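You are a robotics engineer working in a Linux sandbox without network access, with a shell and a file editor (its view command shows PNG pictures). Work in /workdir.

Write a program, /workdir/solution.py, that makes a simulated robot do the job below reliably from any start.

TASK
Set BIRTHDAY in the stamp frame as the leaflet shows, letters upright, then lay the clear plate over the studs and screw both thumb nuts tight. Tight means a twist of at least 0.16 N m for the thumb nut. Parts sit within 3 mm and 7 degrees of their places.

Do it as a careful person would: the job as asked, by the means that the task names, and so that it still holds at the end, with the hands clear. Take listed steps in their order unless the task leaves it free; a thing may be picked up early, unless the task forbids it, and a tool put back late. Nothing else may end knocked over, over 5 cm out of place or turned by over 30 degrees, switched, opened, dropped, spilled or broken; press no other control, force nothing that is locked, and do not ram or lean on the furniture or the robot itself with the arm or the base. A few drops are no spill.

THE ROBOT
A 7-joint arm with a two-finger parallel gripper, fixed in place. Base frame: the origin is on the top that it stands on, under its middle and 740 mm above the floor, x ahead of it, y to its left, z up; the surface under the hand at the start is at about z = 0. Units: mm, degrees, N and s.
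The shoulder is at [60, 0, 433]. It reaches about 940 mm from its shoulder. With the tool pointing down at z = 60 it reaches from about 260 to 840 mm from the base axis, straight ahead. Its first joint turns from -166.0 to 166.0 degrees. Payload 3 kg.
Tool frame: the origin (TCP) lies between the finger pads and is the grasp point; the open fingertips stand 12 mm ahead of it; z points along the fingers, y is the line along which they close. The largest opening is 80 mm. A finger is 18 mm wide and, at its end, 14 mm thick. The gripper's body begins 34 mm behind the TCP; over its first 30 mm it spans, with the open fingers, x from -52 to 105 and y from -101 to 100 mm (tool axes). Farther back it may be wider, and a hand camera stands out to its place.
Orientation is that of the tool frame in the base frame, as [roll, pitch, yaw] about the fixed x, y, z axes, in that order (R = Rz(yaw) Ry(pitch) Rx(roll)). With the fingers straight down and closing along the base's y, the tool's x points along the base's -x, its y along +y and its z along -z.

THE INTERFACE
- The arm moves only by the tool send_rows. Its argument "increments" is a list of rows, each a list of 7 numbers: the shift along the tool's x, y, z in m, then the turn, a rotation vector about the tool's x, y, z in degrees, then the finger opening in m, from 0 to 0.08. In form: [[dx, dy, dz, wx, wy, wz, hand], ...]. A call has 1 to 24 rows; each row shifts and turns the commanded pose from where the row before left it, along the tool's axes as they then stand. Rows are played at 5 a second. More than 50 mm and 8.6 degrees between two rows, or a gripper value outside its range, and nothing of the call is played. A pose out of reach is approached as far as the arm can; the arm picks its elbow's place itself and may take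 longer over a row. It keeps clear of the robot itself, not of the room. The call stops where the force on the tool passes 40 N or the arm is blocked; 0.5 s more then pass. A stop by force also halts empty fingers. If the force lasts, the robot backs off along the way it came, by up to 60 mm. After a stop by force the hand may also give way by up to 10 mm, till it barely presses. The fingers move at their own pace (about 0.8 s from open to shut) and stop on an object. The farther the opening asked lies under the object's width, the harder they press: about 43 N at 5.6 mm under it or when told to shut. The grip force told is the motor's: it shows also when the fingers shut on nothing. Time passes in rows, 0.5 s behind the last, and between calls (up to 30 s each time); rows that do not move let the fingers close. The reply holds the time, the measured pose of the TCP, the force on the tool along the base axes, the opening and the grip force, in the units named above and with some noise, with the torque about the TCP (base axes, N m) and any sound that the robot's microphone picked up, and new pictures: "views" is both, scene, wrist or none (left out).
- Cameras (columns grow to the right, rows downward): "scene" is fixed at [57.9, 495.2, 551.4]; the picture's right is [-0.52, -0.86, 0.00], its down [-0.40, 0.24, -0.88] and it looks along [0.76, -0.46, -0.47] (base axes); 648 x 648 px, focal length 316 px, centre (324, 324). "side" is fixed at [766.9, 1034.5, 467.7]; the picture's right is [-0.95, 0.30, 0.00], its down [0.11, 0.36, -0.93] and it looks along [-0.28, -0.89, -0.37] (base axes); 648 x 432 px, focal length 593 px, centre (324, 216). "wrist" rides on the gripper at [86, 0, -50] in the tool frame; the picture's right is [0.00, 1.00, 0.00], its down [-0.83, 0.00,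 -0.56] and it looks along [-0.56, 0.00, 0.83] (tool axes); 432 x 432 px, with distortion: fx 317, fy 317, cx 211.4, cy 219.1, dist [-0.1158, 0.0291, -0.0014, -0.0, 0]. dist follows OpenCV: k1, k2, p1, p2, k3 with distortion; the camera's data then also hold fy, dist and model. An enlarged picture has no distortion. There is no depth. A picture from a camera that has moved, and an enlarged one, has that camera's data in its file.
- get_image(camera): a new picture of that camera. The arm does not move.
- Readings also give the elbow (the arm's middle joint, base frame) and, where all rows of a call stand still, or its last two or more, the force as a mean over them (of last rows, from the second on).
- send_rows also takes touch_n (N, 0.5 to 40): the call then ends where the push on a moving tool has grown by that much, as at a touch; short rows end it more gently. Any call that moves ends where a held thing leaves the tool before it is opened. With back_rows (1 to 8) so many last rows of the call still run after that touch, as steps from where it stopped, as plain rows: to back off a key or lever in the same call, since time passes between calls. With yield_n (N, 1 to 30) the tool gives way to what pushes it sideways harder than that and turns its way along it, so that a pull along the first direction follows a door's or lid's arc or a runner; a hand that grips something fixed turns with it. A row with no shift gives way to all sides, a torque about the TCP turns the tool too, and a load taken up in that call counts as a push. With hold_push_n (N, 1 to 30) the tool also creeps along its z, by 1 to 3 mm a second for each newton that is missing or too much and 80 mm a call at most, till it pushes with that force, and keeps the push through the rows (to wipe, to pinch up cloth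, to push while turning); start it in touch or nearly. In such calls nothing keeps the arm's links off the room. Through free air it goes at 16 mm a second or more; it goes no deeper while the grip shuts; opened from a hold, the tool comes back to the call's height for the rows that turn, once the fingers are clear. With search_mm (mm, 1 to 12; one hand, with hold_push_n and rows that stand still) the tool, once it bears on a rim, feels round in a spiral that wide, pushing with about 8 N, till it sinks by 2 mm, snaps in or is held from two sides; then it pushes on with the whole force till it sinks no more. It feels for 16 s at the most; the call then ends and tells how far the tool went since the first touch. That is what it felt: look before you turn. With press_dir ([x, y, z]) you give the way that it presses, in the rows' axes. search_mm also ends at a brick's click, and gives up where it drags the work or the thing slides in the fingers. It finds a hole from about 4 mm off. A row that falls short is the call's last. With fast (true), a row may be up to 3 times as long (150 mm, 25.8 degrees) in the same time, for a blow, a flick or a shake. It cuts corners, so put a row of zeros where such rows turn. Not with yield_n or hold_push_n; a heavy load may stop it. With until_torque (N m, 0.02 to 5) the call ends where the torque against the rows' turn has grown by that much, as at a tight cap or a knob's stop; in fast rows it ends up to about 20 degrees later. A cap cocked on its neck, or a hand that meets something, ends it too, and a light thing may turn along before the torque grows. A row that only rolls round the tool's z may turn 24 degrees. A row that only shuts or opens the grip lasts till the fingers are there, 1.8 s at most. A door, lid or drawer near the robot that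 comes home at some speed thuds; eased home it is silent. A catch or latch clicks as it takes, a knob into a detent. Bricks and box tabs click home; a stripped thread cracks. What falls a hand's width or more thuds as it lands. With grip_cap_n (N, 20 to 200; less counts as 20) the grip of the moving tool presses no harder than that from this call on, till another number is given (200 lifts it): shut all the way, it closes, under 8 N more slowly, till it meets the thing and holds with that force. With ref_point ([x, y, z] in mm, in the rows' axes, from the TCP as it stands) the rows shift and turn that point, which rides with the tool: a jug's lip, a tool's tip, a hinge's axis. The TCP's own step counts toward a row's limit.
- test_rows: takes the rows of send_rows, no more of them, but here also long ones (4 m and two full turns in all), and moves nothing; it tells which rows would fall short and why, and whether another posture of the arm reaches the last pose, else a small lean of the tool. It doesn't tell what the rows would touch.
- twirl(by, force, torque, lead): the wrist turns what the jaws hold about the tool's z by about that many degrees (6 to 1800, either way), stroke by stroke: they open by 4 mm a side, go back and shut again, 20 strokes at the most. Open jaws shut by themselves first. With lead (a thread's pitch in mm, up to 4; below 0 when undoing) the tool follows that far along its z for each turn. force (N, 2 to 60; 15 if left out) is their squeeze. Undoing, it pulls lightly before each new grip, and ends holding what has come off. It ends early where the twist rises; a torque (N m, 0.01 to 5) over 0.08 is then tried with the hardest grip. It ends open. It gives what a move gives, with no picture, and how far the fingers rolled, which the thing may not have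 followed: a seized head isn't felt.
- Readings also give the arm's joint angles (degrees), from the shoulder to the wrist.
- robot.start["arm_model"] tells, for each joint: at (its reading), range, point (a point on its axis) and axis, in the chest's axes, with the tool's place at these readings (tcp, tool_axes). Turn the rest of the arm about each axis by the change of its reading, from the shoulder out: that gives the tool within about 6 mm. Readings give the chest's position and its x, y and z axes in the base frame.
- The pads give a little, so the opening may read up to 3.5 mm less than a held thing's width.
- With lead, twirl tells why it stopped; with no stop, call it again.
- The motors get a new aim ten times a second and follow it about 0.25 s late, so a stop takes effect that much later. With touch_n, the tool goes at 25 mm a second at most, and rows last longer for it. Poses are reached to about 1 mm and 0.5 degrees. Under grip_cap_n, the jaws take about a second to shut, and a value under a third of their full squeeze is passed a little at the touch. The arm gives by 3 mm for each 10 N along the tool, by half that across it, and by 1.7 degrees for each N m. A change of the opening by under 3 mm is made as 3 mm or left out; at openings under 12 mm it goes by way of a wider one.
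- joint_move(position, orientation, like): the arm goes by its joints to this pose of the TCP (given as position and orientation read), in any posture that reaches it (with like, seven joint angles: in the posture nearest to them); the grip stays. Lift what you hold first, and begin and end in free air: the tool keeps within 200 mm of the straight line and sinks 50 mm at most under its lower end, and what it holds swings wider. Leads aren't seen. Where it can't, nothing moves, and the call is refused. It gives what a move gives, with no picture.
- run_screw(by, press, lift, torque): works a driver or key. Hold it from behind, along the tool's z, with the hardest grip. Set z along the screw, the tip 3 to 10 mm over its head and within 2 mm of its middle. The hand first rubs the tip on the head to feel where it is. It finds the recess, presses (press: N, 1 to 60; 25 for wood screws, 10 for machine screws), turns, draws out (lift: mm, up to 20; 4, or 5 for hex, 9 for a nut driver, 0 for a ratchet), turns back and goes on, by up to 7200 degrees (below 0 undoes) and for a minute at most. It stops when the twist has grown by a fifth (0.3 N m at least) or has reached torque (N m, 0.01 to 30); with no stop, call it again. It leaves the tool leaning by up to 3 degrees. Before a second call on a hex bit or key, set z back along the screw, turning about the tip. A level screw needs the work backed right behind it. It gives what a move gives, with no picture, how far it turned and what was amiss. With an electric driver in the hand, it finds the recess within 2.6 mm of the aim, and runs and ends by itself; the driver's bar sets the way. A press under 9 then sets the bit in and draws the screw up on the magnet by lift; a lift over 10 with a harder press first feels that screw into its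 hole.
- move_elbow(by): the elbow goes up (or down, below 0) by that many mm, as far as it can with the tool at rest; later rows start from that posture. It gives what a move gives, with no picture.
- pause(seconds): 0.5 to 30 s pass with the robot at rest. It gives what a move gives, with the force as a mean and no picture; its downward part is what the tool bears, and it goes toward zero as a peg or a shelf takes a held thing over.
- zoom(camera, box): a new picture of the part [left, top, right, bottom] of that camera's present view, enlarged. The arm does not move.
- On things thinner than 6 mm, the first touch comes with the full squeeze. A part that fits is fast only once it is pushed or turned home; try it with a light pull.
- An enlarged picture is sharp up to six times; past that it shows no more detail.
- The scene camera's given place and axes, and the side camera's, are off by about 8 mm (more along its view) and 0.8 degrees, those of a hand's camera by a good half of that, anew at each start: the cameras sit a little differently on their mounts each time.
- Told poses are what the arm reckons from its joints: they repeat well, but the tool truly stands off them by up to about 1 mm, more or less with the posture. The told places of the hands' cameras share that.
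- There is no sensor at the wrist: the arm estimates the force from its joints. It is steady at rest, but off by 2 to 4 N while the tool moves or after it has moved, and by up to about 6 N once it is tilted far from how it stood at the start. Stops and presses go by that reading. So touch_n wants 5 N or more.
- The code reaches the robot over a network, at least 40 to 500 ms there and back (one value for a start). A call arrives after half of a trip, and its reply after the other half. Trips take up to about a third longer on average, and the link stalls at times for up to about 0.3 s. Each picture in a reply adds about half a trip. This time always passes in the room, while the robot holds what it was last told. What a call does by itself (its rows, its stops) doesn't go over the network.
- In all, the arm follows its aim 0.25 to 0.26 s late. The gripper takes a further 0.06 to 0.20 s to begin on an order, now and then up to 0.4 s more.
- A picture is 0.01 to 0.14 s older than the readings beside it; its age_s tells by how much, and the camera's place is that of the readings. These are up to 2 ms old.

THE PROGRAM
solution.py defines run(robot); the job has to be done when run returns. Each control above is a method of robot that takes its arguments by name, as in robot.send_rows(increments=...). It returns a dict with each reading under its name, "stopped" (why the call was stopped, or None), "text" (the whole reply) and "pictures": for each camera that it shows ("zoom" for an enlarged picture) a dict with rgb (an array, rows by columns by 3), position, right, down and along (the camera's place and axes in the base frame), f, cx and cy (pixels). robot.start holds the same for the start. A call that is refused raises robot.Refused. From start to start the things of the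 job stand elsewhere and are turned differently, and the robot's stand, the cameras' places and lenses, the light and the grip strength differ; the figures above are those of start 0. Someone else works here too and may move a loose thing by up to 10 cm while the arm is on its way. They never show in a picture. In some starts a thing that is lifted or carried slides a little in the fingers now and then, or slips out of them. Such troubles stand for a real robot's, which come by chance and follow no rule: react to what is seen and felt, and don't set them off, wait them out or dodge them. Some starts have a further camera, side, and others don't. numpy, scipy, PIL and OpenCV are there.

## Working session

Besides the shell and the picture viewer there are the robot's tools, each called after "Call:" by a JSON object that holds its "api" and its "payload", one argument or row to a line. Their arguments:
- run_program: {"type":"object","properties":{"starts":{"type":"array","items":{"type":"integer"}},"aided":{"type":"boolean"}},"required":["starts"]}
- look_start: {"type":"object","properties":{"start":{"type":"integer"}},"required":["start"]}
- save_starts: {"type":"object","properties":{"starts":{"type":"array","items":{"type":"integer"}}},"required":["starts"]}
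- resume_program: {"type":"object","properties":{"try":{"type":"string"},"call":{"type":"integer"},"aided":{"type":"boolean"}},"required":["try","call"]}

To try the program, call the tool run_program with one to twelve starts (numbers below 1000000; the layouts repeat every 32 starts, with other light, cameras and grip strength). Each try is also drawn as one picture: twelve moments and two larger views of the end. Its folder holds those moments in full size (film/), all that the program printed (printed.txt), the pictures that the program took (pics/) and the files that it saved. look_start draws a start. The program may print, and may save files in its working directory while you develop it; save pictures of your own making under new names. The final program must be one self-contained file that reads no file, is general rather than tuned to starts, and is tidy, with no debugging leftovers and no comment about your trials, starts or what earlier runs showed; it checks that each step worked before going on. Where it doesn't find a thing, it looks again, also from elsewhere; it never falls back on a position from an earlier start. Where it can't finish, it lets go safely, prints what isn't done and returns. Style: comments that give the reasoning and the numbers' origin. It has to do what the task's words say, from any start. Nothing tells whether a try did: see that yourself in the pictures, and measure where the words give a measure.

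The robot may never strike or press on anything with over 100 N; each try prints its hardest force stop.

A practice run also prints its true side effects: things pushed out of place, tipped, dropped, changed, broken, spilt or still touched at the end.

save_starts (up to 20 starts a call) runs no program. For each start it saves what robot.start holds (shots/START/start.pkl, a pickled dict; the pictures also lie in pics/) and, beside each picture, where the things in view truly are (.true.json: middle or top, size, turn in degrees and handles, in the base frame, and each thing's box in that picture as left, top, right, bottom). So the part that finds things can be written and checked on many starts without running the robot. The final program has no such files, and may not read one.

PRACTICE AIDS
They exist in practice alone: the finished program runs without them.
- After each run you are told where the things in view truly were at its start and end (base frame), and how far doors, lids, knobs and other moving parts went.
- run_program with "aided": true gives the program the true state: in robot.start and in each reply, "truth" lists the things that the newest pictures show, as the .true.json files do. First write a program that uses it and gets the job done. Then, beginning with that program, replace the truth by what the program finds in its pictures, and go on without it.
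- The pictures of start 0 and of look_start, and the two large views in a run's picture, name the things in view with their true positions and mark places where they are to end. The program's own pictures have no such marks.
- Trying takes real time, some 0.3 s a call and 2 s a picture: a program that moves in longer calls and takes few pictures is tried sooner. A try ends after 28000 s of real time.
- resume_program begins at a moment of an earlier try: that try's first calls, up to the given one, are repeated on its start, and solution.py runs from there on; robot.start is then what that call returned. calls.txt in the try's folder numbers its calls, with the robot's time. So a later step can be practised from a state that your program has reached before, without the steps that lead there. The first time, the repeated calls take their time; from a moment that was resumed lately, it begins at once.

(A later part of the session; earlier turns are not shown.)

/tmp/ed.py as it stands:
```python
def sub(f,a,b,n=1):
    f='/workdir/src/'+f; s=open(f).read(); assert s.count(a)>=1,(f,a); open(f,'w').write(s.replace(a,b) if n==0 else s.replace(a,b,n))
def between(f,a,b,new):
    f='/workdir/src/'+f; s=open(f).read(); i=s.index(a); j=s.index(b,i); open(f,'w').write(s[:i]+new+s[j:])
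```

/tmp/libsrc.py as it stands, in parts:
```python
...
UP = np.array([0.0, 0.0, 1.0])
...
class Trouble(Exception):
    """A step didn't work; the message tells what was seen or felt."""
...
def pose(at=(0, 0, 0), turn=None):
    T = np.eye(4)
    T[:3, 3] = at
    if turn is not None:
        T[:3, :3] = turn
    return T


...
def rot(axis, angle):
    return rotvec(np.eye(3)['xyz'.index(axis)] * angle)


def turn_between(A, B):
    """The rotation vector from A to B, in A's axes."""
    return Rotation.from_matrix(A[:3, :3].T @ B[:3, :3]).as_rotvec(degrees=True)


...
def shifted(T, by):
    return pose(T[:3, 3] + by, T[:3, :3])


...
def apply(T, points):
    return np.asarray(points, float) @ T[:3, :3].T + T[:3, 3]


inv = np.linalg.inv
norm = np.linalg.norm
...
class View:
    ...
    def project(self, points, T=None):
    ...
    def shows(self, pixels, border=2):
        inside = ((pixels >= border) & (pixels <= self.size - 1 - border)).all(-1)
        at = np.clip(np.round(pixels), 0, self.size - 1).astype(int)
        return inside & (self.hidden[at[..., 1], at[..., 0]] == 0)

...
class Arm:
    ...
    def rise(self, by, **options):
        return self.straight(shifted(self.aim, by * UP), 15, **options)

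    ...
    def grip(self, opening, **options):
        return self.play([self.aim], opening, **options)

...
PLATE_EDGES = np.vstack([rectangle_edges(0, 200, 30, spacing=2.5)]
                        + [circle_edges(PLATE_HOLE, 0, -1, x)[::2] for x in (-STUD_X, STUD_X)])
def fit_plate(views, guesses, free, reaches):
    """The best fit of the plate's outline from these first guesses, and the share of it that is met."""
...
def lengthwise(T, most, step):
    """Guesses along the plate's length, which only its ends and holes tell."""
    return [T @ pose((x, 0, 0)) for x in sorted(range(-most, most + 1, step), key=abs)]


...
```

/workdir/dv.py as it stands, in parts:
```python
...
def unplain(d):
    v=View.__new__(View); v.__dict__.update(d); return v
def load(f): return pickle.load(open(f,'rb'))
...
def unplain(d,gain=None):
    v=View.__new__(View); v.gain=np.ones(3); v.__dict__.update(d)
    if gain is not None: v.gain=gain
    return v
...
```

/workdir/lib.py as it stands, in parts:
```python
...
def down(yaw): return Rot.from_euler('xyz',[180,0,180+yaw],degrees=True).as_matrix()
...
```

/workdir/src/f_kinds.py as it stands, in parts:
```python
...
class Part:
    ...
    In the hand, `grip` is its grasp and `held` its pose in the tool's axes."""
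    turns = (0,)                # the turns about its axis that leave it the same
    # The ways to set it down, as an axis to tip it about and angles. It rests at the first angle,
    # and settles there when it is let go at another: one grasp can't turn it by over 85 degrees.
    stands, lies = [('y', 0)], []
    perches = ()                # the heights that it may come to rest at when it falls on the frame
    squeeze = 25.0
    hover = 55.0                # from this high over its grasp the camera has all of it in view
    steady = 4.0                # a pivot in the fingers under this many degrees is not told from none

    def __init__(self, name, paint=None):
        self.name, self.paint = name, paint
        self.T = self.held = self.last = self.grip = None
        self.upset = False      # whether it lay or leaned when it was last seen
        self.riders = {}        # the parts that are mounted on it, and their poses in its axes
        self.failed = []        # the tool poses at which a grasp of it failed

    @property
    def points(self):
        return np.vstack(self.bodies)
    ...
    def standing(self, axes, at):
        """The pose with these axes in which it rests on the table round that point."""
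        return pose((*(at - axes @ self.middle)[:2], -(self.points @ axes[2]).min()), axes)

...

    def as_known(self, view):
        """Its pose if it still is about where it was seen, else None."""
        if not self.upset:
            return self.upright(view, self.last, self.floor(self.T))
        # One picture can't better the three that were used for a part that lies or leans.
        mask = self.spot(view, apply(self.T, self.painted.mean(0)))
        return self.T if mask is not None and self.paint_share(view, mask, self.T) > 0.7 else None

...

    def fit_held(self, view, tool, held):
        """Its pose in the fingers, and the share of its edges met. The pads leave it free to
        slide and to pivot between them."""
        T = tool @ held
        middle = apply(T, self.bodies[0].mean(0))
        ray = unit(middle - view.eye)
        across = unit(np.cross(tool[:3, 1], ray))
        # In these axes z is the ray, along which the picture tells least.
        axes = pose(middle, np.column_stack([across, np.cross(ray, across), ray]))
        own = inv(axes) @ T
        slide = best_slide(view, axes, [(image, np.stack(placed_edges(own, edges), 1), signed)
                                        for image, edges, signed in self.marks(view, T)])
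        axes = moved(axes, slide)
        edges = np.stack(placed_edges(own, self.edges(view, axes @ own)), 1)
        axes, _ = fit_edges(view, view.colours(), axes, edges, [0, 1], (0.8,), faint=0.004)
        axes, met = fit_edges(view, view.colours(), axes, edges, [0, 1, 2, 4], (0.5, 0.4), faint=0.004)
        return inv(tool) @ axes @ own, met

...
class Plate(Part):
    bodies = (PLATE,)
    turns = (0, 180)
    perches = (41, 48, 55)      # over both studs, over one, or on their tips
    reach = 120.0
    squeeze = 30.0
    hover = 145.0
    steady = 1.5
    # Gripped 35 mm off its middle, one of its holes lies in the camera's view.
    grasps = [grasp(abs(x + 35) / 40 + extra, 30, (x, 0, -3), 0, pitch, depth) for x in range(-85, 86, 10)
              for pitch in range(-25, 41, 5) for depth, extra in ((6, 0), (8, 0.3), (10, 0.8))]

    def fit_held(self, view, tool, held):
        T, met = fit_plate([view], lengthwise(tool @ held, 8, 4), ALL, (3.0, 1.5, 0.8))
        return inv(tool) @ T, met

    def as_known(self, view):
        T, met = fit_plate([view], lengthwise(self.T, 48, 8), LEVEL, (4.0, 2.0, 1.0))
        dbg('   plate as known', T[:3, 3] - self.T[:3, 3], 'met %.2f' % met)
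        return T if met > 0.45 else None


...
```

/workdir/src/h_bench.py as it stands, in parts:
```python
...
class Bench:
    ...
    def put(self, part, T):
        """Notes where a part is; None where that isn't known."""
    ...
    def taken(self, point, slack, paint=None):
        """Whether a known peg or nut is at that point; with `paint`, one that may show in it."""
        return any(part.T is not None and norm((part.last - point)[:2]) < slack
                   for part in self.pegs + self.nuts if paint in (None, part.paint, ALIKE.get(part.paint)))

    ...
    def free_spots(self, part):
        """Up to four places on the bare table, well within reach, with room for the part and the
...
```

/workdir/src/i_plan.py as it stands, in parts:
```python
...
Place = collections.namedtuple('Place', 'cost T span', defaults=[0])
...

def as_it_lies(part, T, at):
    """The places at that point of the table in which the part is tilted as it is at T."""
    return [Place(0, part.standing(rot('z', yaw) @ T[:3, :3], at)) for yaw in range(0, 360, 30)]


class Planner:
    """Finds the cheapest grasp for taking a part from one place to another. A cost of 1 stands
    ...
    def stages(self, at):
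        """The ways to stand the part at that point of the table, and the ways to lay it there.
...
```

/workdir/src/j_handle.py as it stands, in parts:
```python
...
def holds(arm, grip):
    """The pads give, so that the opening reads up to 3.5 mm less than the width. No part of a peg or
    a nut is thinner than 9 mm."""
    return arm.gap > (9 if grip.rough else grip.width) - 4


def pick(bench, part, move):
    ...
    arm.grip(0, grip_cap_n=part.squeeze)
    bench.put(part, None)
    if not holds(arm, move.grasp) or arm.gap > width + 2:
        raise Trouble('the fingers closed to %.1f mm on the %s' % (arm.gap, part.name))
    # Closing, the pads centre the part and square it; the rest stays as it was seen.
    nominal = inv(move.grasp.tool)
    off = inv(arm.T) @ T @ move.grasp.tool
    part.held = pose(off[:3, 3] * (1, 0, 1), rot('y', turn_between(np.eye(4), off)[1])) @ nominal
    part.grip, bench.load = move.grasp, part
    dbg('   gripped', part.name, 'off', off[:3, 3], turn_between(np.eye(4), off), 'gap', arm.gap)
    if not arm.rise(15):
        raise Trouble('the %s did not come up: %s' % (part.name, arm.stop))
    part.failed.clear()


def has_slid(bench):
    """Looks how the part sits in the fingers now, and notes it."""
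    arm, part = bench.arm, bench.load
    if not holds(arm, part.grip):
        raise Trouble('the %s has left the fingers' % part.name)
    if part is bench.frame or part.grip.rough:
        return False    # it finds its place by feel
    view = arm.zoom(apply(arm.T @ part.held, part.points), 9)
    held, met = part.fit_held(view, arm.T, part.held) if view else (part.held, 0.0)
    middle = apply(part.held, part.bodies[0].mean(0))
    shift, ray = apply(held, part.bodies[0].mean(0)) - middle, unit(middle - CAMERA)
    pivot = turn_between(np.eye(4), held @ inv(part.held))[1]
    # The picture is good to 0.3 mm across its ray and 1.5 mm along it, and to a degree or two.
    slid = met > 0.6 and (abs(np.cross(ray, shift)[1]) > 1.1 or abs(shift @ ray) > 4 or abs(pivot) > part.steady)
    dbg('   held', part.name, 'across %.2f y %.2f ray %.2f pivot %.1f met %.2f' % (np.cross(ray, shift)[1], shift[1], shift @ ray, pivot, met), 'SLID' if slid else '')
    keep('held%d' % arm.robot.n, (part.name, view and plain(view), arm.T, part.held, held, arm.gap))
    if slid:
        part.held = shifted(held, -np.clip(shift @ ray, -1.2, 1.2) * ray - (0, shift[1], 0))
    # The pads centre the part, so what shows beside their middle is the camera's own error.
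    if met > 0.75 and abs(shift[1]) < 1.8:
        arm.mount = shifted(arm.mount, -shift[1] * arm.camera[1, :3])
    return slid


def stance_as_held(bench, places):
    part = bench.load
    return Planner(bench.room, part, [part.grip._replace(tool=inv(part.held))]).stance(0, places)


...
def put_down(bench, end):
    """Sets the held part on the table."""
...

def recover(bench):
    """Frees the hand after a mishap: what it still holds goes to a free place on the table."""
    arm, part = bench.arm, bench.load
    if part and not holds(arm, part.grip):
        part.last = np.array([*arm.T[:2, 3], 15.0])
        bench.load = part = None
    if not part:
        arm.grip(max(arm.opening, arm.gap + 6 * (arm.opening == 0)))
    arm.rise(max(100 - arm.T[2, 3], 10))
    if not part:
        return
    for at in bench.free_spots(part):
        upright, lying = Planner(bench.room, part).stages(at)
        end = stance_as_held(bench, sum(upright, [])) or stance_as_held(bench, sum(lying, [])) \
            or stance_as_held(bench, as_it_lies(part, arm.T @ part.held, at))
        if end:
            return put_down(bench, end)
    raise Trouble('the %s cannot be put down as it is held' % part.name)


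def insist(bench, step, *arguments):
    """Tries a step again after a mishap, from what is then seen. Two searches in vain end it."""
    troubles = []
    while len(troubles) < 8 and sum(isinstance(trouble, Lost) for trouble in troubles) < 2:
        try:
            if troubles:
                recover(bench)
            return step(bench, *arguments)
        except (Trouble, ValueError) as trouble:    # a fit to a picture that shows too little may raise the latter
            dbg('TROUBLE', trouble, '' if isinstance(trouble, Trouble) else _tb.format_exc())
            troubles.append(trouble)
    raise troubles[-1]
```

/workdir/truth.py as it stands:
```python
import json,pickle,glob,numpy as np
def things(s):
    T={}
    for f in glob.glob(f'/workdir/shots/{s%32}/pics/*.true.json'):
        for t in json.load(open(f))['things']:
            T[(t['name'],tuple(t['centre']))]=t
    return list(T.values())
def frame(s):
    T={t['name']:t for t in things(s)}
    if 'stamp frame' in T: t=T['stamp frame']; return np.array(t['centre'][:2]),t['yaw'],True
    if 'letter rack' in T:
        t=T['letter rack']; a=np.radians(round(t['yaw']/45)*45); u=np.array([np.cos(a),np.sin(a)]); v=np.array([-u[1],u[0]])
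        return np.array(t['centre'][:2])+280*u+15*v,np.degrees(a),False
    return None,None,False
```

```bash
cd /workdir && export PYTHONPATH=/workdir:/tmp:$PYTHONPATH; grep -h "^MOVE plate" runs/0[3-5]*/log.txt | sed 's/.*part \[ *//' | awk '{printf "%d ", $1}' | tr ' ' '\n' | sort -n | uniq -c | awk '{printf "%s:%s ",$2,$1}'; echo; cat > /tmp/hp.py <<'E'
from dv import *
import os
def new(view,tool,held,pen=0.3):
    T0=tool@held
    def score(fit):
        T,met=fit
        return met*view.shows(view.project(apply(T,PLATE_EDGES[:,0])),4).sum()-pen*abs((inv(T0)@T)[0,3])
    fits=[fit_plate([view],[g],[0,1,2,4,5],(3.0,1.5,0.8)) for g in lengthwise(T0,8,4)]
    T,met=max(fits,key=score)
    return inv(tool)@T,met,[(round(float((inv(T0)@f[0])[0,3]),1),int(score(f))) for f in fits]
n=0
for d in sorted(glob.glob('runs/0[3-5]*/log.txt')):
    L=open(d).read().split('\n'); d=d[:-7]
    for i,l in enumerate(L):
        if 'held plate' in l:
            k=int(L[i-1].split()[1])
            if not os.path.exists(d+'held%d.pkl'%k): continue
            name,v,tool,h0,h1,gap=load(d+'held%d.pkl'%k)
            if not v: continue
            v=unplain(v); h2,met,sc=new(v,tool,h0); n+=1
            a,b=inv(h0)@h1,inv(h0)@h2
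            if norm(a[:3,3]-b[:3,3])>0.8 or abs(turn_between(h0,h1)[0])>1.5 or norm(b[:3,3])>2.5:
                print(d[5:],k,'x %.0f'%inv(h0)[0,3],'old',a[:3,3].round(1),turn_between(h0,h1).round(1),'new',b[:3,3].round(1),turn_between(h0,h2).round(1),'%.2f'%met,sc)
print(n)
E
python /tmp/hp.py
```

```text
-85:6 -75:2 -65:2 -55:6 -45:3 -36:2 -35:83 -34:4 -33:3 -32:1 -25:10 -24:2 -23:2 -15:5 -5:6 5:3 25:2 35:3 45:4 55:2 65:1 68:1 75:1 78:1 85:3 
033_start12/ 429 x 35 old [ 3.8 -0.3 -0.8] [0.2 0.5 0.4] new [-13.1  -0.4  -0.5] [0.  0.3 0.4] 0.87 [(1.8, 73), (1.9, 73), (1.8, 73), (-13.1, 78), (13.0, 73)]
033_start12/ 432 x 32 old [ 0.6  0.  -0.9] [-0.4 -0.1 -0. ] new [-1.8  0.  -0.7] [-0.  -0.1 -0. ] 0.96 [(-1.8, 72), (-1.8, 72), (-1.8, 72), (-1.8, 72), (8.6, 72)]
033_start13/ 299 x -35 old [-0.2  0.1 -0.3] [-1.6  0.5  0.1] new [-0.2 -0.  -0.1] [0.  0.1 0. ] 0.91 [(-0.2, 80), (-2.2, 68), (4.6, 64), (-8.4, 63), (9.2, 63)]
034_start2/ 390 x -35 old [ 1.4 -0.2 -0.7] [ 0.4  0.3 -0.3] new [ 0.1 -0.2 -0.3] [ 0.   0.2 -0.3] 0.89 [(0.1, 69), (-3.8, 52), (3.8, 55), (-8.8, 56), (9.9, 56)]
034_start5/ 282 x -33 old [ 0.2 -0.1 -1.1] [6.3 1.2 0.3] new [ 0.8  0.3 -0.5] [-0.   0.7  0.4] 0.89 [(0.2, 76), (-4.2, 64), (0.8, 84), (-8.5, 67), (7.9, 62)]
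035_start17/ 329 x -75 old [ 1.1  0.1 -7. ] [-0.   4.   0.1] new [-0.2  0.1 -6.3] [-0.   4.4  0.1] 0.97 [(-0.2, 98), (-2.9, 78), (-0.2, 98), (-6.9, 75), (9.5, 72)]
035_start22/ 404 x -25 old [ 0.6  0.1 -0.4] [-2.   0.8  0.3] new [ 0.6  0.1 -0.5] [0.  0.6 0.3] 0.98 [(0.6, 93), (-0.0, 87), (2.5, 72), (-10.9, 60), (8.3, 63)]
035_start30/ 472 x -5 old [ 4.8  0.1 -0. ] [-1.5  0.2 -0.1] new [-3.  -0.   0.5] [-0.   0.  -0.1] 0.93 [(0.9, 93), (-3.0, 94), (4.4, 93), (-7.6, 89), (8.7, 91)]
035_start30/ 523 x -25 old [-0.3 -0.2 -5.5] [ 1.4  7.  -0.3] new [-0.4 -0.1 -5.7] [-0.   7.3 -0.2] 0.81 [(-0.4, 140), (-7.1, 118), (0.9, 135), (-9.2, 127), (5.3, 126)]
035_start30/ 527 x -25 old [ 1.2  0.1 -0.6] [-2.2  0.1 -0.1] new [ 1.1 -0.1 -0.3] [-0.  -0.1 -0.1] 0.84 [(1.1, 141), (3.2, 127), (2.3, 139), (3.2, 126), (6.1, 121)]
035_start30/ 542 x -25 old [0.  0.1 0.4] [-1.7  0.3 -0.3] new [-0.  -0.1  0.6] [-0.   0.3 -0.3] 0.92 [(-0.0, 106), (-3.7, 90), (4.6, 84), (-7.4, 93), (7.5, 81)]
036_start0/ 1032 x -35 old [0.8 0.3 0. ] [-5.9  0.2 -0. ] new [ 0.8 -0.1  0.1] [-0.   0.1 -0. ] 0.87 [(0.8, 95), (-4.7, 81), (2.0, 87), (-8.6, 77), (6.1, 73)]
036_start1/ 1743 x -36 old [ 0.5  0.2 -0.6] [-4.6  0.4 -0.2] new [-9.7 -0.1 -0.3] [-0.   0.2 -0.1] 0.79 [(0.6, 89), (-4.3, 88), (4.4, 82), (-9.7, 89), (9.0, 75)]
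036_start11/ 358 x -35 old [-2.9  0.1 -3.3] [-4.4  5.4 -0.2] new [ 0.2 -0.2 -3.2] [ 0.   5.4 -0.4] 0.87 [(-1.6, 97), (-5.0, 88), (0.2, 108), (31.4, 60), (3.7, 95)]
036_start16/ 319 x -35 old [ 0.3 -0.4 -0.7] [ 5.7  0.3 -0.1] new [ 0.5 -0.  -0.5] [-0.   0.  -0.1] 0.87 [(0.5, 96), (-3.4, 84), (1.9, 89), (-25.5, 75), (8.1, 73)]
036_start30/ 360 x -55 old [ 1.6 -0.1 -3.8] [-2.   2.6 -0.1] new [ 1.6 -0.2 -3.6] [ 0.   2.6 -0.1] 0.91 [(1.6, 90), (-4.2, 71), (1.6, 90), (-8.8, 75), (6.5, 68)]
036_start31/ 320 x -54 old [ 0.7  0.3 -0.6] [-5.6  0.4  0.1] new [ 0.9 -0.1 -0.7] [0.  0.4 0.1] 0.78 [(0.9, 60), (-3.2, 52), (0.9, 60), (-5.6, 57), (6.1, 46)]
036_start4/ 580 x -36 old [ 1.1 -0.4 -0.2] [ 8.1  0.1 -0. ] new [ 1.5  0.2 -0.9] [ 0.   0.1 -0. ] 0.81 [(1.5, 84), (-3.5, 78), (3.8, 79), (-8.5, 77), (7.0, 67)]
036_start4/ 645 x -35 old [0.3 0.3 1.1] [-6.   0.4  0.1] new [ 0.5 -0.1  1.2] [-0.   0.4  0.1] 0.92 [(0.4, 84), (-4.0, 71), (0.5, 89), (2.3, 74), (5.8, 65)]
038_start36/ 438 x -35 old [-9.2 -0.6  0.3] [ 6.7  0.6 -0.5] new [-0.6 -0.2 -0. ] [ 0.   0.4 -0.5] 0.91 [(-0.6, 90), (-5.2, 79), (3.8, 72), (-6.8, 89), (6.8, 72)]
038_start36/ 441 x -27 old [ 7.8  0.3 -0.1] [-4.9 -0.3  0.1] new [0.2 0.1 0.8] [-0.  -0.5  0.1] 0.76 [(0.2, 80), (-3.2, 79), (4.1, 71), (-9.8, 72), (7.6, 77)]
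038_start44/ 430 x 5 old [-0.2  0.  -0.7] [-0.7 -0.1  0.3] new [ 2.1 -0.1 -0.2] [ 0.  -0.4  0.2] 1.00 [(-2.8, 88), (-8.2, 81), (-1.2, 86), (-12.8, 76), (2.1, 88)]
038_start44/ 462 x 45 old [2.5 0.1 0.2] [-0.6  0.7 -0.1] new [9.9 0.1 0.2] [ 0.   0.5 -0.1] 0.86 [(9.9, 83), (9.7, 83), (26.9, 63), (-19.4, 64), (25.8, 61)]
038_start44/ 465 x 43 old [ 0.9 -0.1 -0.9] [0.9 0.2 0.1] new [-2.5  0.  -0.9] [ 0.  -0.2 -0. ] 0.81 [(7.8, 85), (7.8, 86), (-2.5, 89), (-12.8, 73), (20.2, 69)]
038_start60/ 375 x -46 old [ 0.3  0.1 -0.8] [-5.3  0.3 -0.1] new [ 0.3 -0.3 -0.4] [-0.   0.2 -0.1] 0.86 [(0.3, 92), (-4.5, 82), (4.9, 78), (-7.6, 88), (5.8, 75)]
039_start37/ 327 x -34 old [ 0.2 -0.3  0.5] [6.2 0.4 0.2] new [0.2 0.2 0.5] [-0.  -0.1  0.3] 0.90 [(0.2, 62), (-4.7, 40), (4.0, 37), (-7.6, 39), (9.7, 40)]
039_start45/ 530 x -15 old [-0.9  0.2  0.8] [-4.8  0.1 -0.2] new [-0.9 -0.2  0.5] [-0.  -0.  -0.2] 0.82 [(-0.9, 124), (-3.7, 113), (3.4, 115), (-8.5, 116), (7.9, 106)]
039_start47/ 411 x -15 old [-0.   0.4  1. ] [-6.7  0.1 -0.2] new [-0.  -0.1  0.3] [-0.   0.1 -0.2] 0.89 [(-0.0, 117), (-3.9, 104), (4.2, 102), (-8.0, 100), (8.7, 96)]
039_start49/ 457 x -35 old [-0.1 -0.5  0.2] [ 5.   0.7 -0.3] new [ 0.  -0.1  0.1] [-0.   0.7 -0.3] 0.88 [(0.0, 88), (-4.1, 75), (1.2, 77), (-9.7, 72), (5.3, 70)]
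039_start63/ 349 x -34 old [-1.  -0.4  0.6] [ 4.7  0.7 -0.2] new [-0.9 -0.1  0.3] [-0.   0.7 -0.1] 0.97 [(-0.9, 94), (-1.0, 93), (3.2, 73), (-6.2, 77), (8.4, 68)]
057_start76/ 367 x 25 old [16.2  0.7  1.3] [-12.1   0.2  -0. ] new [-14.1   0.    0. ] [-0.   0.2 -0.1] 0.86 [(12.6, 80), (-14.3, 82), (24.8, 78), (-14.1, 83), (7.9, 80)]
057_start86/ 323 x -34 old [0.7 0.3 0.2] [0.3 0.5 0.2] new [-0.5  0.3  0.2] [-0.   0.6  0.2] 0.89 [(-0.4, 79), (-0.5, 84), (0.7, 83), (-8.1, 64), (6.3, 58)]
79
```

```bash
cd /workdir && export PYTHONPATH=/workdir:/tmp:$PYTHONPATH; cat > /tmp/e.py <<'E'
from ed import *
between('f_kinds.py',"""    def fit_held(self, view, tool, held):
        T, met = fit_plate""","    def as_known(self, view):\n        T, met = fit_plate",'''    def fit_held(self, view, tool, held):
        """Its weight makes it sink or pivot between the pads. It neither rolls nor slides lengthwise
        there, and its long edges, which may be all that shows, wouldn't tell of either."""
        guesses = [tool @ pose(turn=rot('y', pivot)) @ held for pivot in (0, -6, 6)]
        T, met = fit_plate([view], guesses, [1, 2, 4, 5], (3.0, 1.5, 0.8))
        return inv(tool) @ T, met

''')
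sub('f_kinds.py',"""    steady = 1.5
    # Gripped 35 mm off its middle, one of its holes lies in the camera's view.""","""    steady, vague = 1.5, 0.0
    # Gripped 35 mm off its middle, one of its ends lies in the camera's view.""")
sub('f_kinds.py',"""is not told from none

""","""is not told from none
    vague = 1.2                 # so many mm of a slide along the camera's ray are taken for the picture's error

""")
sub('j_handle.py',"np.clip(shift @ ray, -1.2, 1.2)","np.clip(shift @ ray, -part.vague, part.vague)")
E
python /tmp/e.py; cat > /tmp/hp.py <<'E'
from dv import *
import os
P=Plate('plate'); n=0; rows=[]
for d in sorted(glob.glob('runs/0[3-5]*/log.txt')):
    L=open(d).read().split('\n'); d=d[:-7]
    for i,l in enumerate(L):
        if 'held plate' in l:
            k=int(L[i-1].split()[1])
            if not os.path.exists(d+'held%d.pkl'%k): continue
            name,v,tool,h0,h1,gap=load(d+'held%d.pkl'%k)
            if not v: continue
            v=unplain(v); h2,met=P.fit_held(v,tool,h0); n+=1
            a,b=inv(h0)@h1,inv(h0)@h2; rows.append([*b[:3,3],*turn_between(h0,h2),met])
            if norm(b[:3,3])>1.1 or norm(turn_between(h0,h2))>1.2 or met<0.7 or 'SLID' in l:
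                print(d[5:],k,'x %.0f'%inv(h0)[0,3],'old',a[:3,3].round(1),turn_between(h0,h1).round(1),'new',b[:3,3].round(1),turn_between(h0,h2).round(1),'%.2f'%met, 'SLID' in l)
rows=np.array(rows); print(n,np.median(rows,0),np.percentile(abs(rows),85,axis=0))
E
python /tmp/hp.py; grep -n "def find" -A60 src/h_bench.py | head -150
```

```text
033_start0/ 307 x -35 old [ 0.7  0.1 -2. ] [0.  2.6 0.1] new [ 0.6  0.1 -1.8] [-0.   2.6  0.1] 0.92 True
033_start12/ 429 x 35 old [ 3.8 -0.3 -0.8] [0.2 0.5 0.4] new [ 0.1 -0.3 -0.5] [-0.   0.1  0.4] 0.98 True
033_start17/ 344 x -35 old [ 1.4  0.1 -1.5] [-1.   0.5  0. ] new [ 0.7  0.  -0.9] [ 0.   0.8 -0. ] 0.87 False
034_start5/ 282 x -33 old [ 0.2 -0.1 -1.1] [6.3 1.2 0.3] new [ 0.5  0.2 -0.9] [-0.   1.2  0.4] 0.78 False
035_start17/ 329 x -75 old [ 1.1  0.1 -7. ] [-0.   4.   0.1] new [ 0.1  0.1 -6.3] [0.  4.3 0.1] 0.97 True
035_start27/ 412 x 65 old [ 2.  -0.1  0.2] [-0.   0.4 -0. ] new [ 0.4 -0.   0.3] [-0.  -0.  -0.1] 0.82 True
035_start30/ 472 x -5 old [ 4.8  0.1 -0. ] [-1.5  0.2 -0.1] new [-0.8 -0.   0.5] [-0.   0.  -0.1] 0.90 True
035_start30/ 523 x -25 old [-0.3 -0.2 -5.5] [ 1.4  7.  -0.3] new [ 0.  -0.1 -5.8] [-0.   7.3 -0.2] 0.75 True
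035_start30/ 527 x -25 old [ 1.2  0.1 -0.6] [-2.2  0.1 -0.1] new [ 1.2 -0.1 -0.3] [ 0.  -0.1 -0.1] 0.82 False
036_start11/ 358 x -35 old [-2.9  0.1 -3.3] [-4.4  5.4 -0.2] new [ 0.  -0.2 -3.2] [ 0.   5.4 -0.4] 0.84 True
036_start16/ 1114 x -54 old [ 1.1 -0.4 -0.2] [ 0.5  0.  -0.4] new [ 1.1 -0.3 -0.1] [ 0.   0.  -0.4] 0.96 False
036_start30/ 360 x -55 old [ 1.6 -0.1 -3.8] [-2.   2.6 -0.1] new [ 1.7 -0.2 -3.6] [ 0.   2.6 -0.1] 0.89 True
036_start31/ 320 x -54 old [ 0.7  0.3 -0.6] [-5.6  0.4  0.1] new [ 1.1 -0.1 -0.6] [-0.   0.3  0.1] 0.81 False
036_start4/ 580 x -36 old [ 1.1 -0.4 -0.2] [ 8.1  0.1 -0. ] new [ 1.1  0.2 -0.9] [ 0.   0.2 -0. ] 0.80 False
036_start4/ 645 x -35 old [0.3 0.3 1.1] [-6.   0.4  0.1] new [ 0.7 -0.1  1.2] [0.  0.3 0.1] 0.84 True
038_start36/ 438 x -35 old [-9.2 -0.6  0.3] [ 6.7  0.6 -0.5] new [ 0.4 -0.3 -0. ] [ 0.   0.2 -0.5] 0.82 True
038_start36/ 441 x -27 old [ 7.8  0.3 -0.1] [-4.9 -0.3  0.1] new [-0.   0.1  0.8] [-0.  -0.6  0.2] 0.77 True
038_start44/ 462 x 45 old [2.5 0.1 0.2] [-0.6  0.7 -0.1] new [0.  0.2 0.3] [ 0.   0.4 -0.1] 0.73 True
057_start76/ 367 x 25 old [16.2  0.7  1.3] [-12.1   0.2  -0. ] new [ 0.3 -0.  -0. ] [ 0.   0.2 -0.1] 0.89 True
057_start82/ 385 x -36 old [ 0.6 -0.3  0.3] [ 0.1  0.  -0.4] new [ 0.  -0.2  0.4] [ 0.   0.2 -0.5] 0.62 False
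79 [ 0.   -0.02 -0.04  0.    0.11 -0.03  0.9 ] [0.67 0.23 0.8  0.01 0.55 0.33 0.93]
306:    def find(self, part):
307-        for attempt in range(4):
308-            if attempt and part.T is None and part is not self.plate:
309-                self.note_leads(self.overlook((0, 0, -70, 60)[attempt], (0, 0, 70, -70)[attempt]), attempt > 1)
310-            self.follow_leads(part, attempt)
311-        if part.T is None:
312-            raise Lost('the %s is not to be seen' % part.name)
313-
314-    def free_spots(self, part):
315-        """Up to four places on the bare table, well within reach, with room for the part and the
316-        hand; the best one first."""
317-        if not len(self.bare):
318-            return []
319-        room = np.minimum(self.room.distance(self.bare + 10 * UP, ('table', part.name)), 110)
320-        # A long part needs room at its ends, too, in one way of laying it at least.
321-        ends = [[side * 0.4 * np.ptp(part.points[:, 0]) * rot('z', yaw)[:, 0] for side in (-1, 0, 1)] for yaw in range(0, 180, 30)]
322-        away, nearest = KDTree(self.bare).query(self.bare + np.array(ends)[:, :, None])
323-        room = np.where(away < 12, room[nearest], 0).min(1).max(0)
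324-        cost = -3 * room + np.array([2 * max(abs(radius(p) - 520) - 60, 0) + 0.2 * norm(p - part.last) for p in self.bare])
325-        spots = []
326-        for k in cost.argsort():
327-            if room[k] > 35 and all(norm(self.bare[k] - spot) > 70 for spot in spots):
328-                spots.append(self.bare[k])
329-        return spots[:4]
```

```bash
cd /workdir && export PYTHONPATH=/workdir:/tmp:$PYTHONPATH; cat > /tmp/e.py <<'E'
from ed import *
sub('f_kinds.py',"""        guesses = [tool @ pose(turn=rot('y', pivot)) @ held for pivot in (0, -6, 6)]
""","""        pads = inv(held)[:3, 3] * (1, 0, 0)
        guesses = [tool @ held @ pose(pads, rot('y', pivot)) @ pose(-pads) for pivot in (0, -6, 6)]
""")
sub('f_kinds.py',"""    In the hand, `grip` is its grasp and `held` its pose in the tool's axes.\"\"\"""","""    In the hand, `grip` is its grasp, `held` its pose in the tool's axes, and `origin` where it was taken.\"\"\"""")
sub('f_kinds.py',"self.T = self.held = self.last = self.grip = None","self.T = self.held = self.last = self.grip = self.origin = None")
sub('j_handle.py',"part.grip, bench.load = move.grasp, part","part.grip, part.origin, bench.load = move.grasp, T, part")
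sub('i_plan.py','''def as_it_lies(part, T, at):
    """The places at that point of the table in which the part is tilted as it is at T."""
    return [Place(0, part.standing(rot('z', yaw) @ T[:3, :3], at)) for yaw in range(0, 360, 30)]''','''def as_it_lies(part, T, at, lift=0):
    """The places `lift` mm over that point of the table in which the part is tilted as it is at T."""
    return [Place(0, shifted(part.standing(rot('z', yaw) @ T[:3, :3], at), lift * UP)) for yaw in range(0, 360, 30)]''')
between('j_handle.py',"def recover(bench):","def insist(",'''def resting_places(bench, part):
    """Lists of places to put the held part down at, the best first."""
    if part is bench.plate and not part.upset:
        yield [Place(0, part.origin)]   # on its rests it is easiest to take again
    T, spots = bench.arm.T @ part.held, bench.free_spots(part)
    for at in spots:
        upright, lying = Planner(bench.room, part).stages(at)
        yield from (sum(upright, []), sum(lying, []), as_it_lies(part, T, at))
    # Where the fingertips reach under it, they meet the table first, and it drops the last bit.
    for lift, at in itertools.product((4, 8), spots):
        yield as_it_lies(part, T, at, lift)


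def recover(bench):
    """Frees the hand after a mishap: what it still holds is put down."""
    arm, part = bench.arm, bench.load
    if part and not holds(arm, part.grip):
        part.last = np.array([*arm.T[:2, 3], 15.0])
        bench.load = part = None
    if not part:
        arm.grip(max(arm.opening, arm.gap + 6 * (arm.opening == 0)))
    arm.rise(max(100 - arm.T[2, 3], 10))
    if not part:
        return
    for places in resting_places(bench, part):
        end = stance_as_held(bench, places)
        if end:
            put_down(bench, end)
            return bench.put(part, None)    # after a mishap it may not be as it was thought to be
    raise Trouble('the %s cannot be put down as it is held' % part.name)


''')
E
python /tmp/e.py; python /tmp/hp.py | tail -15;  sed -n 1,305p src/h_bench.py; cat src/l_turn.py
```

```text
033_start0/ 307 x -35 old [ 0.7  0.1 -2. ] [0.  2.6 0.1] new [ 0.4  0.1 -1.8] [-0.   2.6  0.1] 0.89 True
033_start12/ 429 x 35 old [ 3.8 -0.3 -0.8] [0.2 0.5 0.4] new [-0.  -0.3 -0.4] [0.  0.1 0.4] 0.98 True
035_start17/ 329 x -75 old [ 1.1  0.1 -7. ] [-0.   4.   0.1] new [ 0.1  0.1 -6.3] [0.  4.3 0.1] 0.97 True
035_start27/ 412 x 65 old [ 2.  -0.1  0.2] [-0.   0.4 -0. ] new [-0.4 -0.   0.3] [ 0.  -0.2 -0.1] 0.82 True
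035_start30/ 472 x -5 old [ 4.8  0.1 -0. ] [-1.5  0.2 -0.1] new [-0.  -0.   0.5] [-0.   0.  -0.1] 0.89 True
035_start30/ 523 x -25 old [-0.3 -0.2 -5.5] [ 1.4  7.  -0.3] new [-0.5 -0.1 -5.7] [-0.   7.3 -0.2] 0.80 True
036_start11/ 358 x -35 old [-2.9  0.1 -3.3] [-4.4  5.4 -0.2] new [ 0.  -0.2 -3.2] [ 0.   5.4 -0.4] 0.84 True
036_start30/ 360 x -55 old [ 1.6 -0.1 -3.8] [-2.   2.6 -0.1] new [ 0.9 -0.2 -3.7] [ 0.   3.1 -0.2] 0.86 True
036_start4/ 645 x -35 old [0.3 0.3 1.1] [-6.   0.4  0.1] new [ 0.3 -0.1  1.2] [0.  0.5 0.1] 0.86 True
038_start36/ 438 x -35 old [-9.2 -0.6  0.3] [ 6.7  0.6 -0.5] new [ 0.1 -0.3  0. ] [ 0.   0.2 -0.5] 0.81 True
038_start36/ 441 x -27 old [ 7.8  0.3 -0.1] [-4.9 -0.3  0.1] new [-0.   0.1  0.8] [-0.  -0.6  0.2] 0.77 True
038_start44/ 462 x 45 old [2.5 0.1 0.2] [-0.6  0.7 -0.1] new [0.  0.2 0.3] [ 0.   0.4 -0.1] 0.73 True
057_start76/ 367 x 25 old [16.2  0.7  1.3] [-12.1   0.2  -0. ] new [-0.1 -0.  -0. ] [-0.   0.2 -0.1] 0.87 True
057_start82/ 385 x -36 old [ 0.6 -0.3  0.3] [ 0.1  0.  -0.4] new [ 0.  -0.2  0.4] [ 0.   0.2 -0.5] 0.62 False
79 [ 0.   -0.02 -0.04  0.    0.12 -0.05  0.88] [0.26 0.23 0.74 0.01 0.57 0.33 0.93]


# ---------------------------------------------------------------- keeping track of the parts
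WORD = 'BIRTHDAY'
# Six wide views cover the work area round the frame; these are their middles in its axes.
OVERLOOK = ((80, -140), (-140, -140), (-360, -140), (-360, 100), (-140, 100), (80, 100))


class Bench:
    """What is known of the table and the things on it."""

    def __init__(self, arm, frame):
        self.arm, self.room = arm, Room()
        self.home = frame       # the frame's pose at the start, the numbers at -y
        self.frame = Frame('frame')
        self.started = {}       # the studs that hold their nuts, and where they were felt
        self.pegs = [Peg(letter) for letter in WORD]
        self.nuts = [Nut('first nut', 'nut'), Nut('second nut', 'nut')]
        self.plate = Plate('plate')
        self.parts = self.pegs + self.nuts + [self.plate]
        self.leads = []         # (paint, point) of patches that may be parts
        self.load = None        # the part in the fingers

    @property
    def filled(self):
        """The sockets that hold their pegs."""
        return [k for k, peg in enumerate(self.pegs) if peg in self.frame.riders]

    def put(self, part, T):
        """Notes where a part is; None where that isn't known."""
        part.T = T
        if T is not None:
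            part.last, part.upset = apply(T, part.middle), T[2, 2] < 0.999
        self.room.put(part.name, [] if T is None or part in self.frame.riders else part.boxes(T))
        for rider, own in part.riders.items():
            self.put(rider, None if T is None else T @ own)

    def mount(self, part, T):
        """Notes that the part sits on the frame at T, or with None that it no longer does."""
        if T is None:
            del self.frame.riders[part]
        else:
            self.frame.riders[part] = inv(self.frame.T) @ T
        self.put(part, T)
        self.put(self.frame, self.frame.T)

    def travel(self, T, opening=None):
        """Takes the hand to the pose by a clear way, and in a posture that leaves it room to turn."""
        arm = self.arm
        load = self.load and self.load.outline(self.load.held)
        gap = arm.gap if self.load else max(arm.gap, opening or 0)
        height = 190 if min(self.room.away(P[:3, 3], 'leaflets') for P in (arm.T, T)) > 300 else HIGH
        if not arm.go(T, lambda: self.room.route(arm.aim, T, gap, load) + [T], height, opening):
            raise Trouble('the arm was stopped: ' + arm.stop)

    def overlook(self, roll=0.0, shift=0.0):
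        """Wide pictures of the whole work area, from above the leaflet's height."""
        arm, views = self.arm, []
        arm.climb(330)
        for x, y in OVERLOOK:
            point = apply(self.home, (x + shift, y - abs(shift), -FRAME_TOP))
            T = reachable(looking_at(point, hand(azimuth(point) - roll, 15), 400, 28), 25)
            # The wall stands some 380 mm behind the frame.
            T = reachable(shifted(T, -self.home[:3, 1] * max(apply(inv(self.home), T[:3, 3])[1] - 200, 0)))
            if arm.swing(T):
                views.append(arm.picture())
        if len(views) < 3:
            raise Trouble('the arm was stopped on its look round')
        return views

    def survey(self):
        views = self.overlook()
        # The table in front of the frame is mostly bare, so its colour tells the camera's cast.
        patches = [view.flatten(self.home @ pose((-80, -140, -FRAME_TOP)), (200, 70), 4) for view in views]
        table = np.vstack([image[shown] for image, shown in patches]) + 1.0
        table = table[table.max(1) < 250]
        self.arm.gain[:] = TABLE_COLOUR / np.median(table / table[:, 1:2], 0)
        self.furnish(Plan(views, self.home))
        self.note_leads(views)
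        # Parts that stand upright are known by their marks, so these are settled first.
        for fallen, part in itertools.product((False, True), self.parts):
            self.follow_leads(part, 0, fallen)
        self.bound_table()

    def bound_table(self):
        """The floor looks like the table. So that is trusted to reach, along and across the wall,
        only as far as things stand on it. The last 100 mm before the leaflet are left to the hand."""
        into = inv(self.leaflet)
        known = apply(into, np.vstack([(0, 0, 0), self.home[:3, 3]] + [part.last for part in self.parts if part.T is not None]))
        bare = apply(into, self.bare)[:, :2]
        self.bare = self.bare[((bare > known.min(0)[:2]) & (bare < (known[:, 0].max(), -100))).all(1)]

    def furnish(self, plan):
        """Fills the room with what stands round the frame."""
        room, floor = self.room, at_height(self.home, 0)
        room.put('holder', [block(floor, 236, 68, 13), block(floor, 223, 57, HOLDER_RIM),
                            block(floor, 279, 24, 8), block(floor, 267, 10, 11)])
        self.put(self.frame, self.home)
        rack, board, leaflet = plan.wooden(RACK_SIZE), plan.wooden(BOARD_SIZE), plan.leaflet()
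        if rack is not None:
            # The two spare pegs stand in it.
            room.put('rack', [block(rack, *RACK_SIZE)])
            room.put('spares', [block(rack @ pose((*at, 0)), 22, 28, 39) for at in ((0, 33), (-40, -33))])
        if board is not None:
            room.put('board', [block(board, *BOARD_SIZE)] + [block(board @ pose((x, 0, 0)), 16, 60, RAIL_TOP) for x in (-115, 5)])
            self.plate.last = apply(board, (-55, 0, RAIL_TOP + 3))
        if leaflet is None:
            raise Trouble('the leaflet is not to be seen, so the hand cannot keep clear of it')
        self.leaflet = leaflet
        # Another kit's leaflet leans beside it, and the wall is right behind their tops.
        lean = leaflet @ pose(turn=rot('x', -np.degrees(np.arctan2(LEAFLET_DEPTH, LEAFLET_HEIGHT))))
        length = np.hypot(LEAFLET_DEPTH, LEAFLET_HEIGHT)
        room.put('leaflets', [box(lean, (-LEAFLET_WIDTH / 2 - 10, -3, 0), (LEAFLET_WIDTH / 2 + 10, 200, length)),
                              box(lean, (LEAFLET_WIDTH / 2 + 40, -20, 0), (900, 200, length))])
        room.put('wall', [box(leaflet, (-2000, LEAFLET_DEPTH, 0), (2000, 900, 2000))], edges=False)
        # Whatever isn't bare table beyond the frame's right end belongs to the other kit.
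        bare, seen = plan.bare()
        rows, columns = np.nonzero(cv2.morphologyEx((seen & ~bare).astype(np.uint8), cv2.MORPH_OPEN, np.ones((17, 17))))
        points = plan.points(columns, rows)
        local = apply(inv(floor), points)
        other = (local[:, 0] > 185) & (local[:, 1] > -120) & (room.distance(points, set(room.things) - {'stand'}) > 70)
        if other.any():
            room.put('other kit', [box(floor, (*local[other, :2].min(0) - 5, 0), (700, 300, 62))])
        rows, columns = np.nonzero(cv2.erode(cv2.medianBlur(bare.astype(np.uint8), 21), np.ones((31, 31)), borderValue=0)[::8, ::8])
        self.bare = plan.points(8 * columns, 8 * rows)

    def foreign(self, point):
        """Whether a patch of paint there belongs to a leaflet, the other kit or a spare peg."""
        return self.room.away(point, 'leaflets', 'wall', 'stand', 'other kit') < 0 or self.room.away(point, 'spares') < 2

    def note_leads(self, views, faint=False):
        """Gathers the patches of paint in wide pictures; those that more of them show come first."""
        groups = []
        for view, paint in itertools.product(views, PAINT):
            for point, _ in paint_spots(view, paint, faint=faint):
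                if self.foreign(point) or radius(point) > 950:
                    continue
                same = [points for kind, points in groups if kind == paint and norm(points[0] - point) < 25]
                same[0].append(point) if same else groups.append((paint, [point]))
        self.leads = [(paint, np.median(points, 0)) for paint, points in sorted(groups, key=lambda g: -len(g[1]))]
        dbg('leads', [(k, len(p), apply(inv(self.home), p[0])[:2].astype(int).tolist()) for k, p in groups])

    def taken(self, point, slack, paint=None):
        """Whether a known peg or nut is at that point; with `paint`, one that may show in it."""
        return any(part.T is not None and norm((part.last - point)[:2]) < slack
                   for part in self.pegs + self.nuts if paint in (None, part.paint, ALIKE.get(part.paint)))

    def viewpoint(self, point, distance, attempt):
        """A clear pose over the point; each attempt looks from another side."""
        rolls = np.roll((0, -90, 90, -170), -attempt)
        for roll in rolls:
            T = vantage(point, roll, distance, 27, 135)
            if self.room.clearance(T, self.arm.gap) > 20:
                return T
        return vantage(point, 0, 400, 27)

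    def confirm(self, part):
        """The pose of a known part as it is seen from here, or None where it has gone."""
        if part is self.frame:
            return self.read_frame(part.T)
        view = self.arm.zoom(part.last, part.reach)
        return view and part.as_known(view)

    def recognise(self, part, point, view=None):
        """The pose of a peg or nut that stands upright near the point, or None."""
        view = view or self.arm.zoom(point, part.reach)
        if view is None:
            return None
        floors = self.room.floors(point, 16) + [*part.perches] * bool(self.room.away(point * (1, 1, 0), 'holder') < 10)
        return next((T for floor in floors for T in [part.upright(view, point, floor)] if T is not None), None)

    def examine(self, part, point, attempt):
        """The pose of the part, however it lies, from pictures of that point from three sides; or None."""
        views = []
        for side in range(6):
            if len(views) == 3 or side - len(views) == 4:
                break
            self.travel(self.viewpoint(point, 170, attempt + side))
            view = self.arm.zoom(point, part.reach + 6)
            T = view and self.recognise(part, point, view)
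            if T is not None:
                return T
            mask = view and part.spot(view, point)
            if mask is not None and all(norm(view.eye - other.eye) > 50 for other in views):
                views.append(view)
                point = view.on_level(np.argwhere(mask).mean(0)[::-1], point[2])
        # Where two paints are alike, the better fit decides what lies there.
        rival = next((other for other in self.pegs + self.nuts if other.paint == ALIKE.get(part.paint)), None)
        fits = []
        for kind in filter(None, (part, rival)):
            sights = [(view, mask) for view in views for mask in [kind.spot(view, point)] if mask is not None]
            fits.append(kind.fallen(sights, self.room.floors(point, 16)) if len(sights) > 1 else (None, 0))
        keep('fallen%d' % self.arm.robot.n, (part.name, [plain(view) for view in views], point, fits))
        T, score = fits[0]
        if score < 0.55 or score < fits[-1][1]:
            return None
        if T[2, 2] < 0.99:
            return T
        # It stands on something else. Only its marks tell which way round.
        poses = (part.upright(view, T[:3, 3], part.floor(T)) for view in views)
        return next((T for T in poses if T is not None), None)

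    def read_frame(self, guess):
        """The frame's pose from the letters in it, which are sought round the guess; or None."""
        seats = {k: socket(guess, k)[:3, 3] for k in self.filled}
        view = self.arm.zoom(list(seats.values()), 24)
        letters = {k: view and read_letter(view, WORD[k], seat, 10, True) for k, seat in seats.items()}
        letters = {k: T[:3, 3] for k, T in letters.items() if T is not None and abs(yaw_of(inv(guess) @ T)) < 20}
        if len(letters) < 3:
            return None
        # The letters' height is seen to a millimetre; on the table and in the holder it is known.
        seen = np.median([p[2] for p in letters.values()])
        top = next((z for z in (PEG_HEIGHT, FRAME_TOP + PEG_TOP) if abs(seen - z) < 3), seen)
        along, middle = np.polyfit(SOCKET_X[list(letters)], view.on_level(view.project(list(letters.values())), top), 1)
        dbg('   word', list(letters), 'seen %.1f' % seen, 'scale %.3f' % norm(along), middle)
        if abs(norm(along) - 1) > 0.06:
            return None
        # On the table, pegs that no plate holds down are pushed up.
        top = FRAME_SIZE[2] if top == PEG_HEIGHT and not self.frame.clamped else top - PEG_TOP
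        return flat(*middle[:2], top, np.degrees(np.arctan2(along[1], along[0])))

    def scan(self, point, attempt, distance=240):
        """Looks down on the point and notes the missing parts that stand round it. Returns each
        missing part's patches of paint."""
        self.travel(self.viewpoint(point, distance, attempt))
        view, patches = self.arm.picture(), {}
        for part in self.pegs + self.nuts:
            if part.T is not None or part is self.load:
                continue
            spots = [p for p, _ in paint_spots(view, part.paint, faint=attempt > 1)]
            # Glare can bleach a part's top, so the point itself is tried, too.
            spots += [p for paint, p in self.leads if paint == part.paint and norm(p - point) < 5
                      and all(norm(p - q) > 20 for q in spots)]
            patches[part] = [spot for spot in sorted(spots, key=lambda p: norm(p - point)) if norm(spot - point) < 0.6 * distance
                             and not self.foreign(spot) and view.shows(view.project(spot), 25)]
            for spot in patches[part]:
                if part.T is None and not self.taken(spot, 16, part.paint):
                    self.note(part, self.recognise(part, spot))
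        return patches

    def note(self, part, T):
        """Notes a peg or nut that was found, unless it is a known one or a spare: brown shows as orange."""
        if T is not None and not self.taken(apply(T, part.middle), 10) \
                and self.room.away(apply(T, part.bodies[0].mean(0)), 'spares') > -1:
            self.put(part, T)
            dbg('found', part.name, apply(T, part.middle), round(yaw_of(T)), round(np.degrees(np.arccos(T[2, 2]))))

    def follow_leads(self, part, attempt, fallen=True):
        """Looks where the part was last and where its paint showed."""
        if part.T is not None:
            return
        if part is self.plate:
            return self.look_for_plate(attempt)
        if part is self.frame:
            return self.look_for_frame(attempt)
        examined = []
        for point in [part.last] * (part.last is not None) + [p for paint, p in self.leads if paint == part.paint]:
            if part.T is not None or point is not part.last and self.taken(point, 20, part.paint):
                continue
            for spot in self.scan(point, attempt, 300 if point is part.last else 240)[part]:
                if fallen and part.T is None and not self.taken(spot, 16, part.paint) \
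                        and all(norm(spot - p) > 20 for p in examined):
                    examined.append(spot)
                    self.note(part, self.examine(part, spot, attempt))

    def plate_sightings(self, attempt):
        """Rough poses of the plate: round where it was last, and in later attempts anywhere."""
        points = [] if self.plate.last is None else [self.plate.last]
        if attempt:
            points += [apply(self.home, (x, y, -20)) for x, y in OVERLOOK]
        for point in points:
            self.travel(self.viewpoint(point, 300, attempt))
            rough = match_plate(self.arm.picture(), np.array([*point[:2], 20]), 130, 0.4)
            if rough is not None:
                yield rough
            # Over the letters' colours its green is patchy, so the studs are tried in any case.
            if point is points[0] and self.filled and self.frame.T is not None:
                yield self.frame.T @ pose(PLATE_TOP * UP)

    def look_for_plate(self, attempt):
        plate = self.plate
        for rough in self.plate_sightings(attempt):
            # It may lean on something, which only shows from several sides.
            views = []
            for side in range(3):
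                self.travel(self.viewpoint(rough[:3, 3], 290, attempt + side))
                views += filter(None, [self.arm.zoom(apply(rough, plate.points), 30)])
            floors = (RAIL_TOP, *self.room.floors(rough[:3, 3], 0), *plate.perches)
            T = locate_plate(views, rough, [floor + 6 for floor in floors])
            keep('plate%d' % self.arm.robot.n, ([plain(view) for view in views], rough, T))
            if T is not None:
                dbg('found plate', T[:3, 3], yaw_of(T), tilt_of(T))
                return self.put(plate, T)

    def look_for_frame(self, attempt):
        """Any one letter in it tells where to read the others."""
        frame, pegs = self.frame, [self.pegs[k] for k in self.filled]
        leads = [point for paint, point in self.leads if attempt and paint in [peg.paint for peg in pegs]]
        for point in [frame.last] + leads:
            self.scan(point, attempt, 280)
            guesses = [peg.T @ inv(frame.riders[peg]) for peg in pegs if peg.T is not None]
            self.put(frame, next((T for T in map(self.read_frame, guesses) if T is not None), None))
            if frame.T is not None:
                return



# ---------------------------------------------------------------- turning the frame round
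def slide_to_wall(arm, way, most):
    """Moves the held frame sideways till it touches its holder, and eases off."""
    arm.play([shifted(arm.aim, way * s) for s in np.arange(0.6, most, 0.6)], touch_n=6)
    dbg('   wall', arm.T[:3, 3], arm.reply['wrist_force'], bool(arm.stop))
    arm.play([shifted(arm.aim, -0.3 * way)])


def lower_into_holder(bench, seat):
    """The pocket has 0.5 mm of play on a length of 210, which is finer than the camera. So one corner
    dips in well clear of the walls and feels its way to both; then the frame is levelled about it."""
    arm, frame = bench.arm, bench.frame
    # Dipping the end that is nearer to the base leans the hand outward, which helps its reach.
    end = -np.sign(seat[:2, 0] @ (seat[:2, 3] - SHOULDER[:2]))
    side = -np.sign(seat[:2, 1] @ (seat[:2, 3] - SHOULDER[:2])) or 1
    corner = np.array(FRAME_SIZE) * (end / 2, side / 2, -1)
    along, across = end * seat[:3, 0], side * seat[:3, 1]

    def tool(at, pitch, roll):
        axes = seat[:3, :3] @ rot('y', end * pitch) @ rot('x', -side * roll)
        return pose(at - axes @ corner, axes) @ inv(frame.held)

    # Tilted by 2.5 and 9 degrees and 5 mm deep, the frame's other edges clear the rim by 2 mm.
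    at = apply(seat, corner) - 4 * along - 3 * across + (POCKET_DEPTH - 5) * UP
    if not arm.trim(tool(at + 14 * UP, 2.5, 9), 0.4) or arm.feel_down(14, 8, (7, 14)) < 11:
        raise Trouble('the frame met the rim of its holder')
    slide_to_wall(arm, along, 9)
    slide_to_wall(arm, across, 7.5)
    at = apply(arm.aim @ frame.held, corner)
    dbg('   corner', (at - apply(seat, corner)) @ seat[:3, :3])
    arm.play([tool(at, 2.5, roll) for roll in (7.5, 6, 4.5, 3, 1.5, 0)] + [tool(at, pitch, 0) for pitch in (2, 1.5, 1, 0.5, 0)],
             touch_n=12)
    arm.feel_down(8, 7, (0, 8))
    height = (arm.T @ frame.held - seat)[2, 3]
    dbg('   lowered', height, arm.reply['wrist_force'])
    if height > 2.5:
        raise Trouble('the frame stays %.0f mm over the floor of its holder' % height)


def turn_frame(bench, seat):
    """Lifts the frame out of its holder and puts it back the other way round, at `seat`."""
    arm, frame = bench.arm, bench.frame
    goals = [Place(0, seat)]
    end = carry(bench, fetch(bench, frame, goals), goals, 35)
    lower_into_holder(bench, seat)
    let_go(bench, end.opening)
    bench.put(frame, seat)
    arm.rise(frame.hover)
    for _ in looks(bench, seat[:3, 3], 220):
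        T = bench.read_frame(seat)
        if T is not None and abs((T - seat)[2, 3]) < 2 and norm((T - seat)[:3, 3]) < 4:
            return
    bench.put(frame, T)
    raise Trouble('the frame does not sit in its holder')
```

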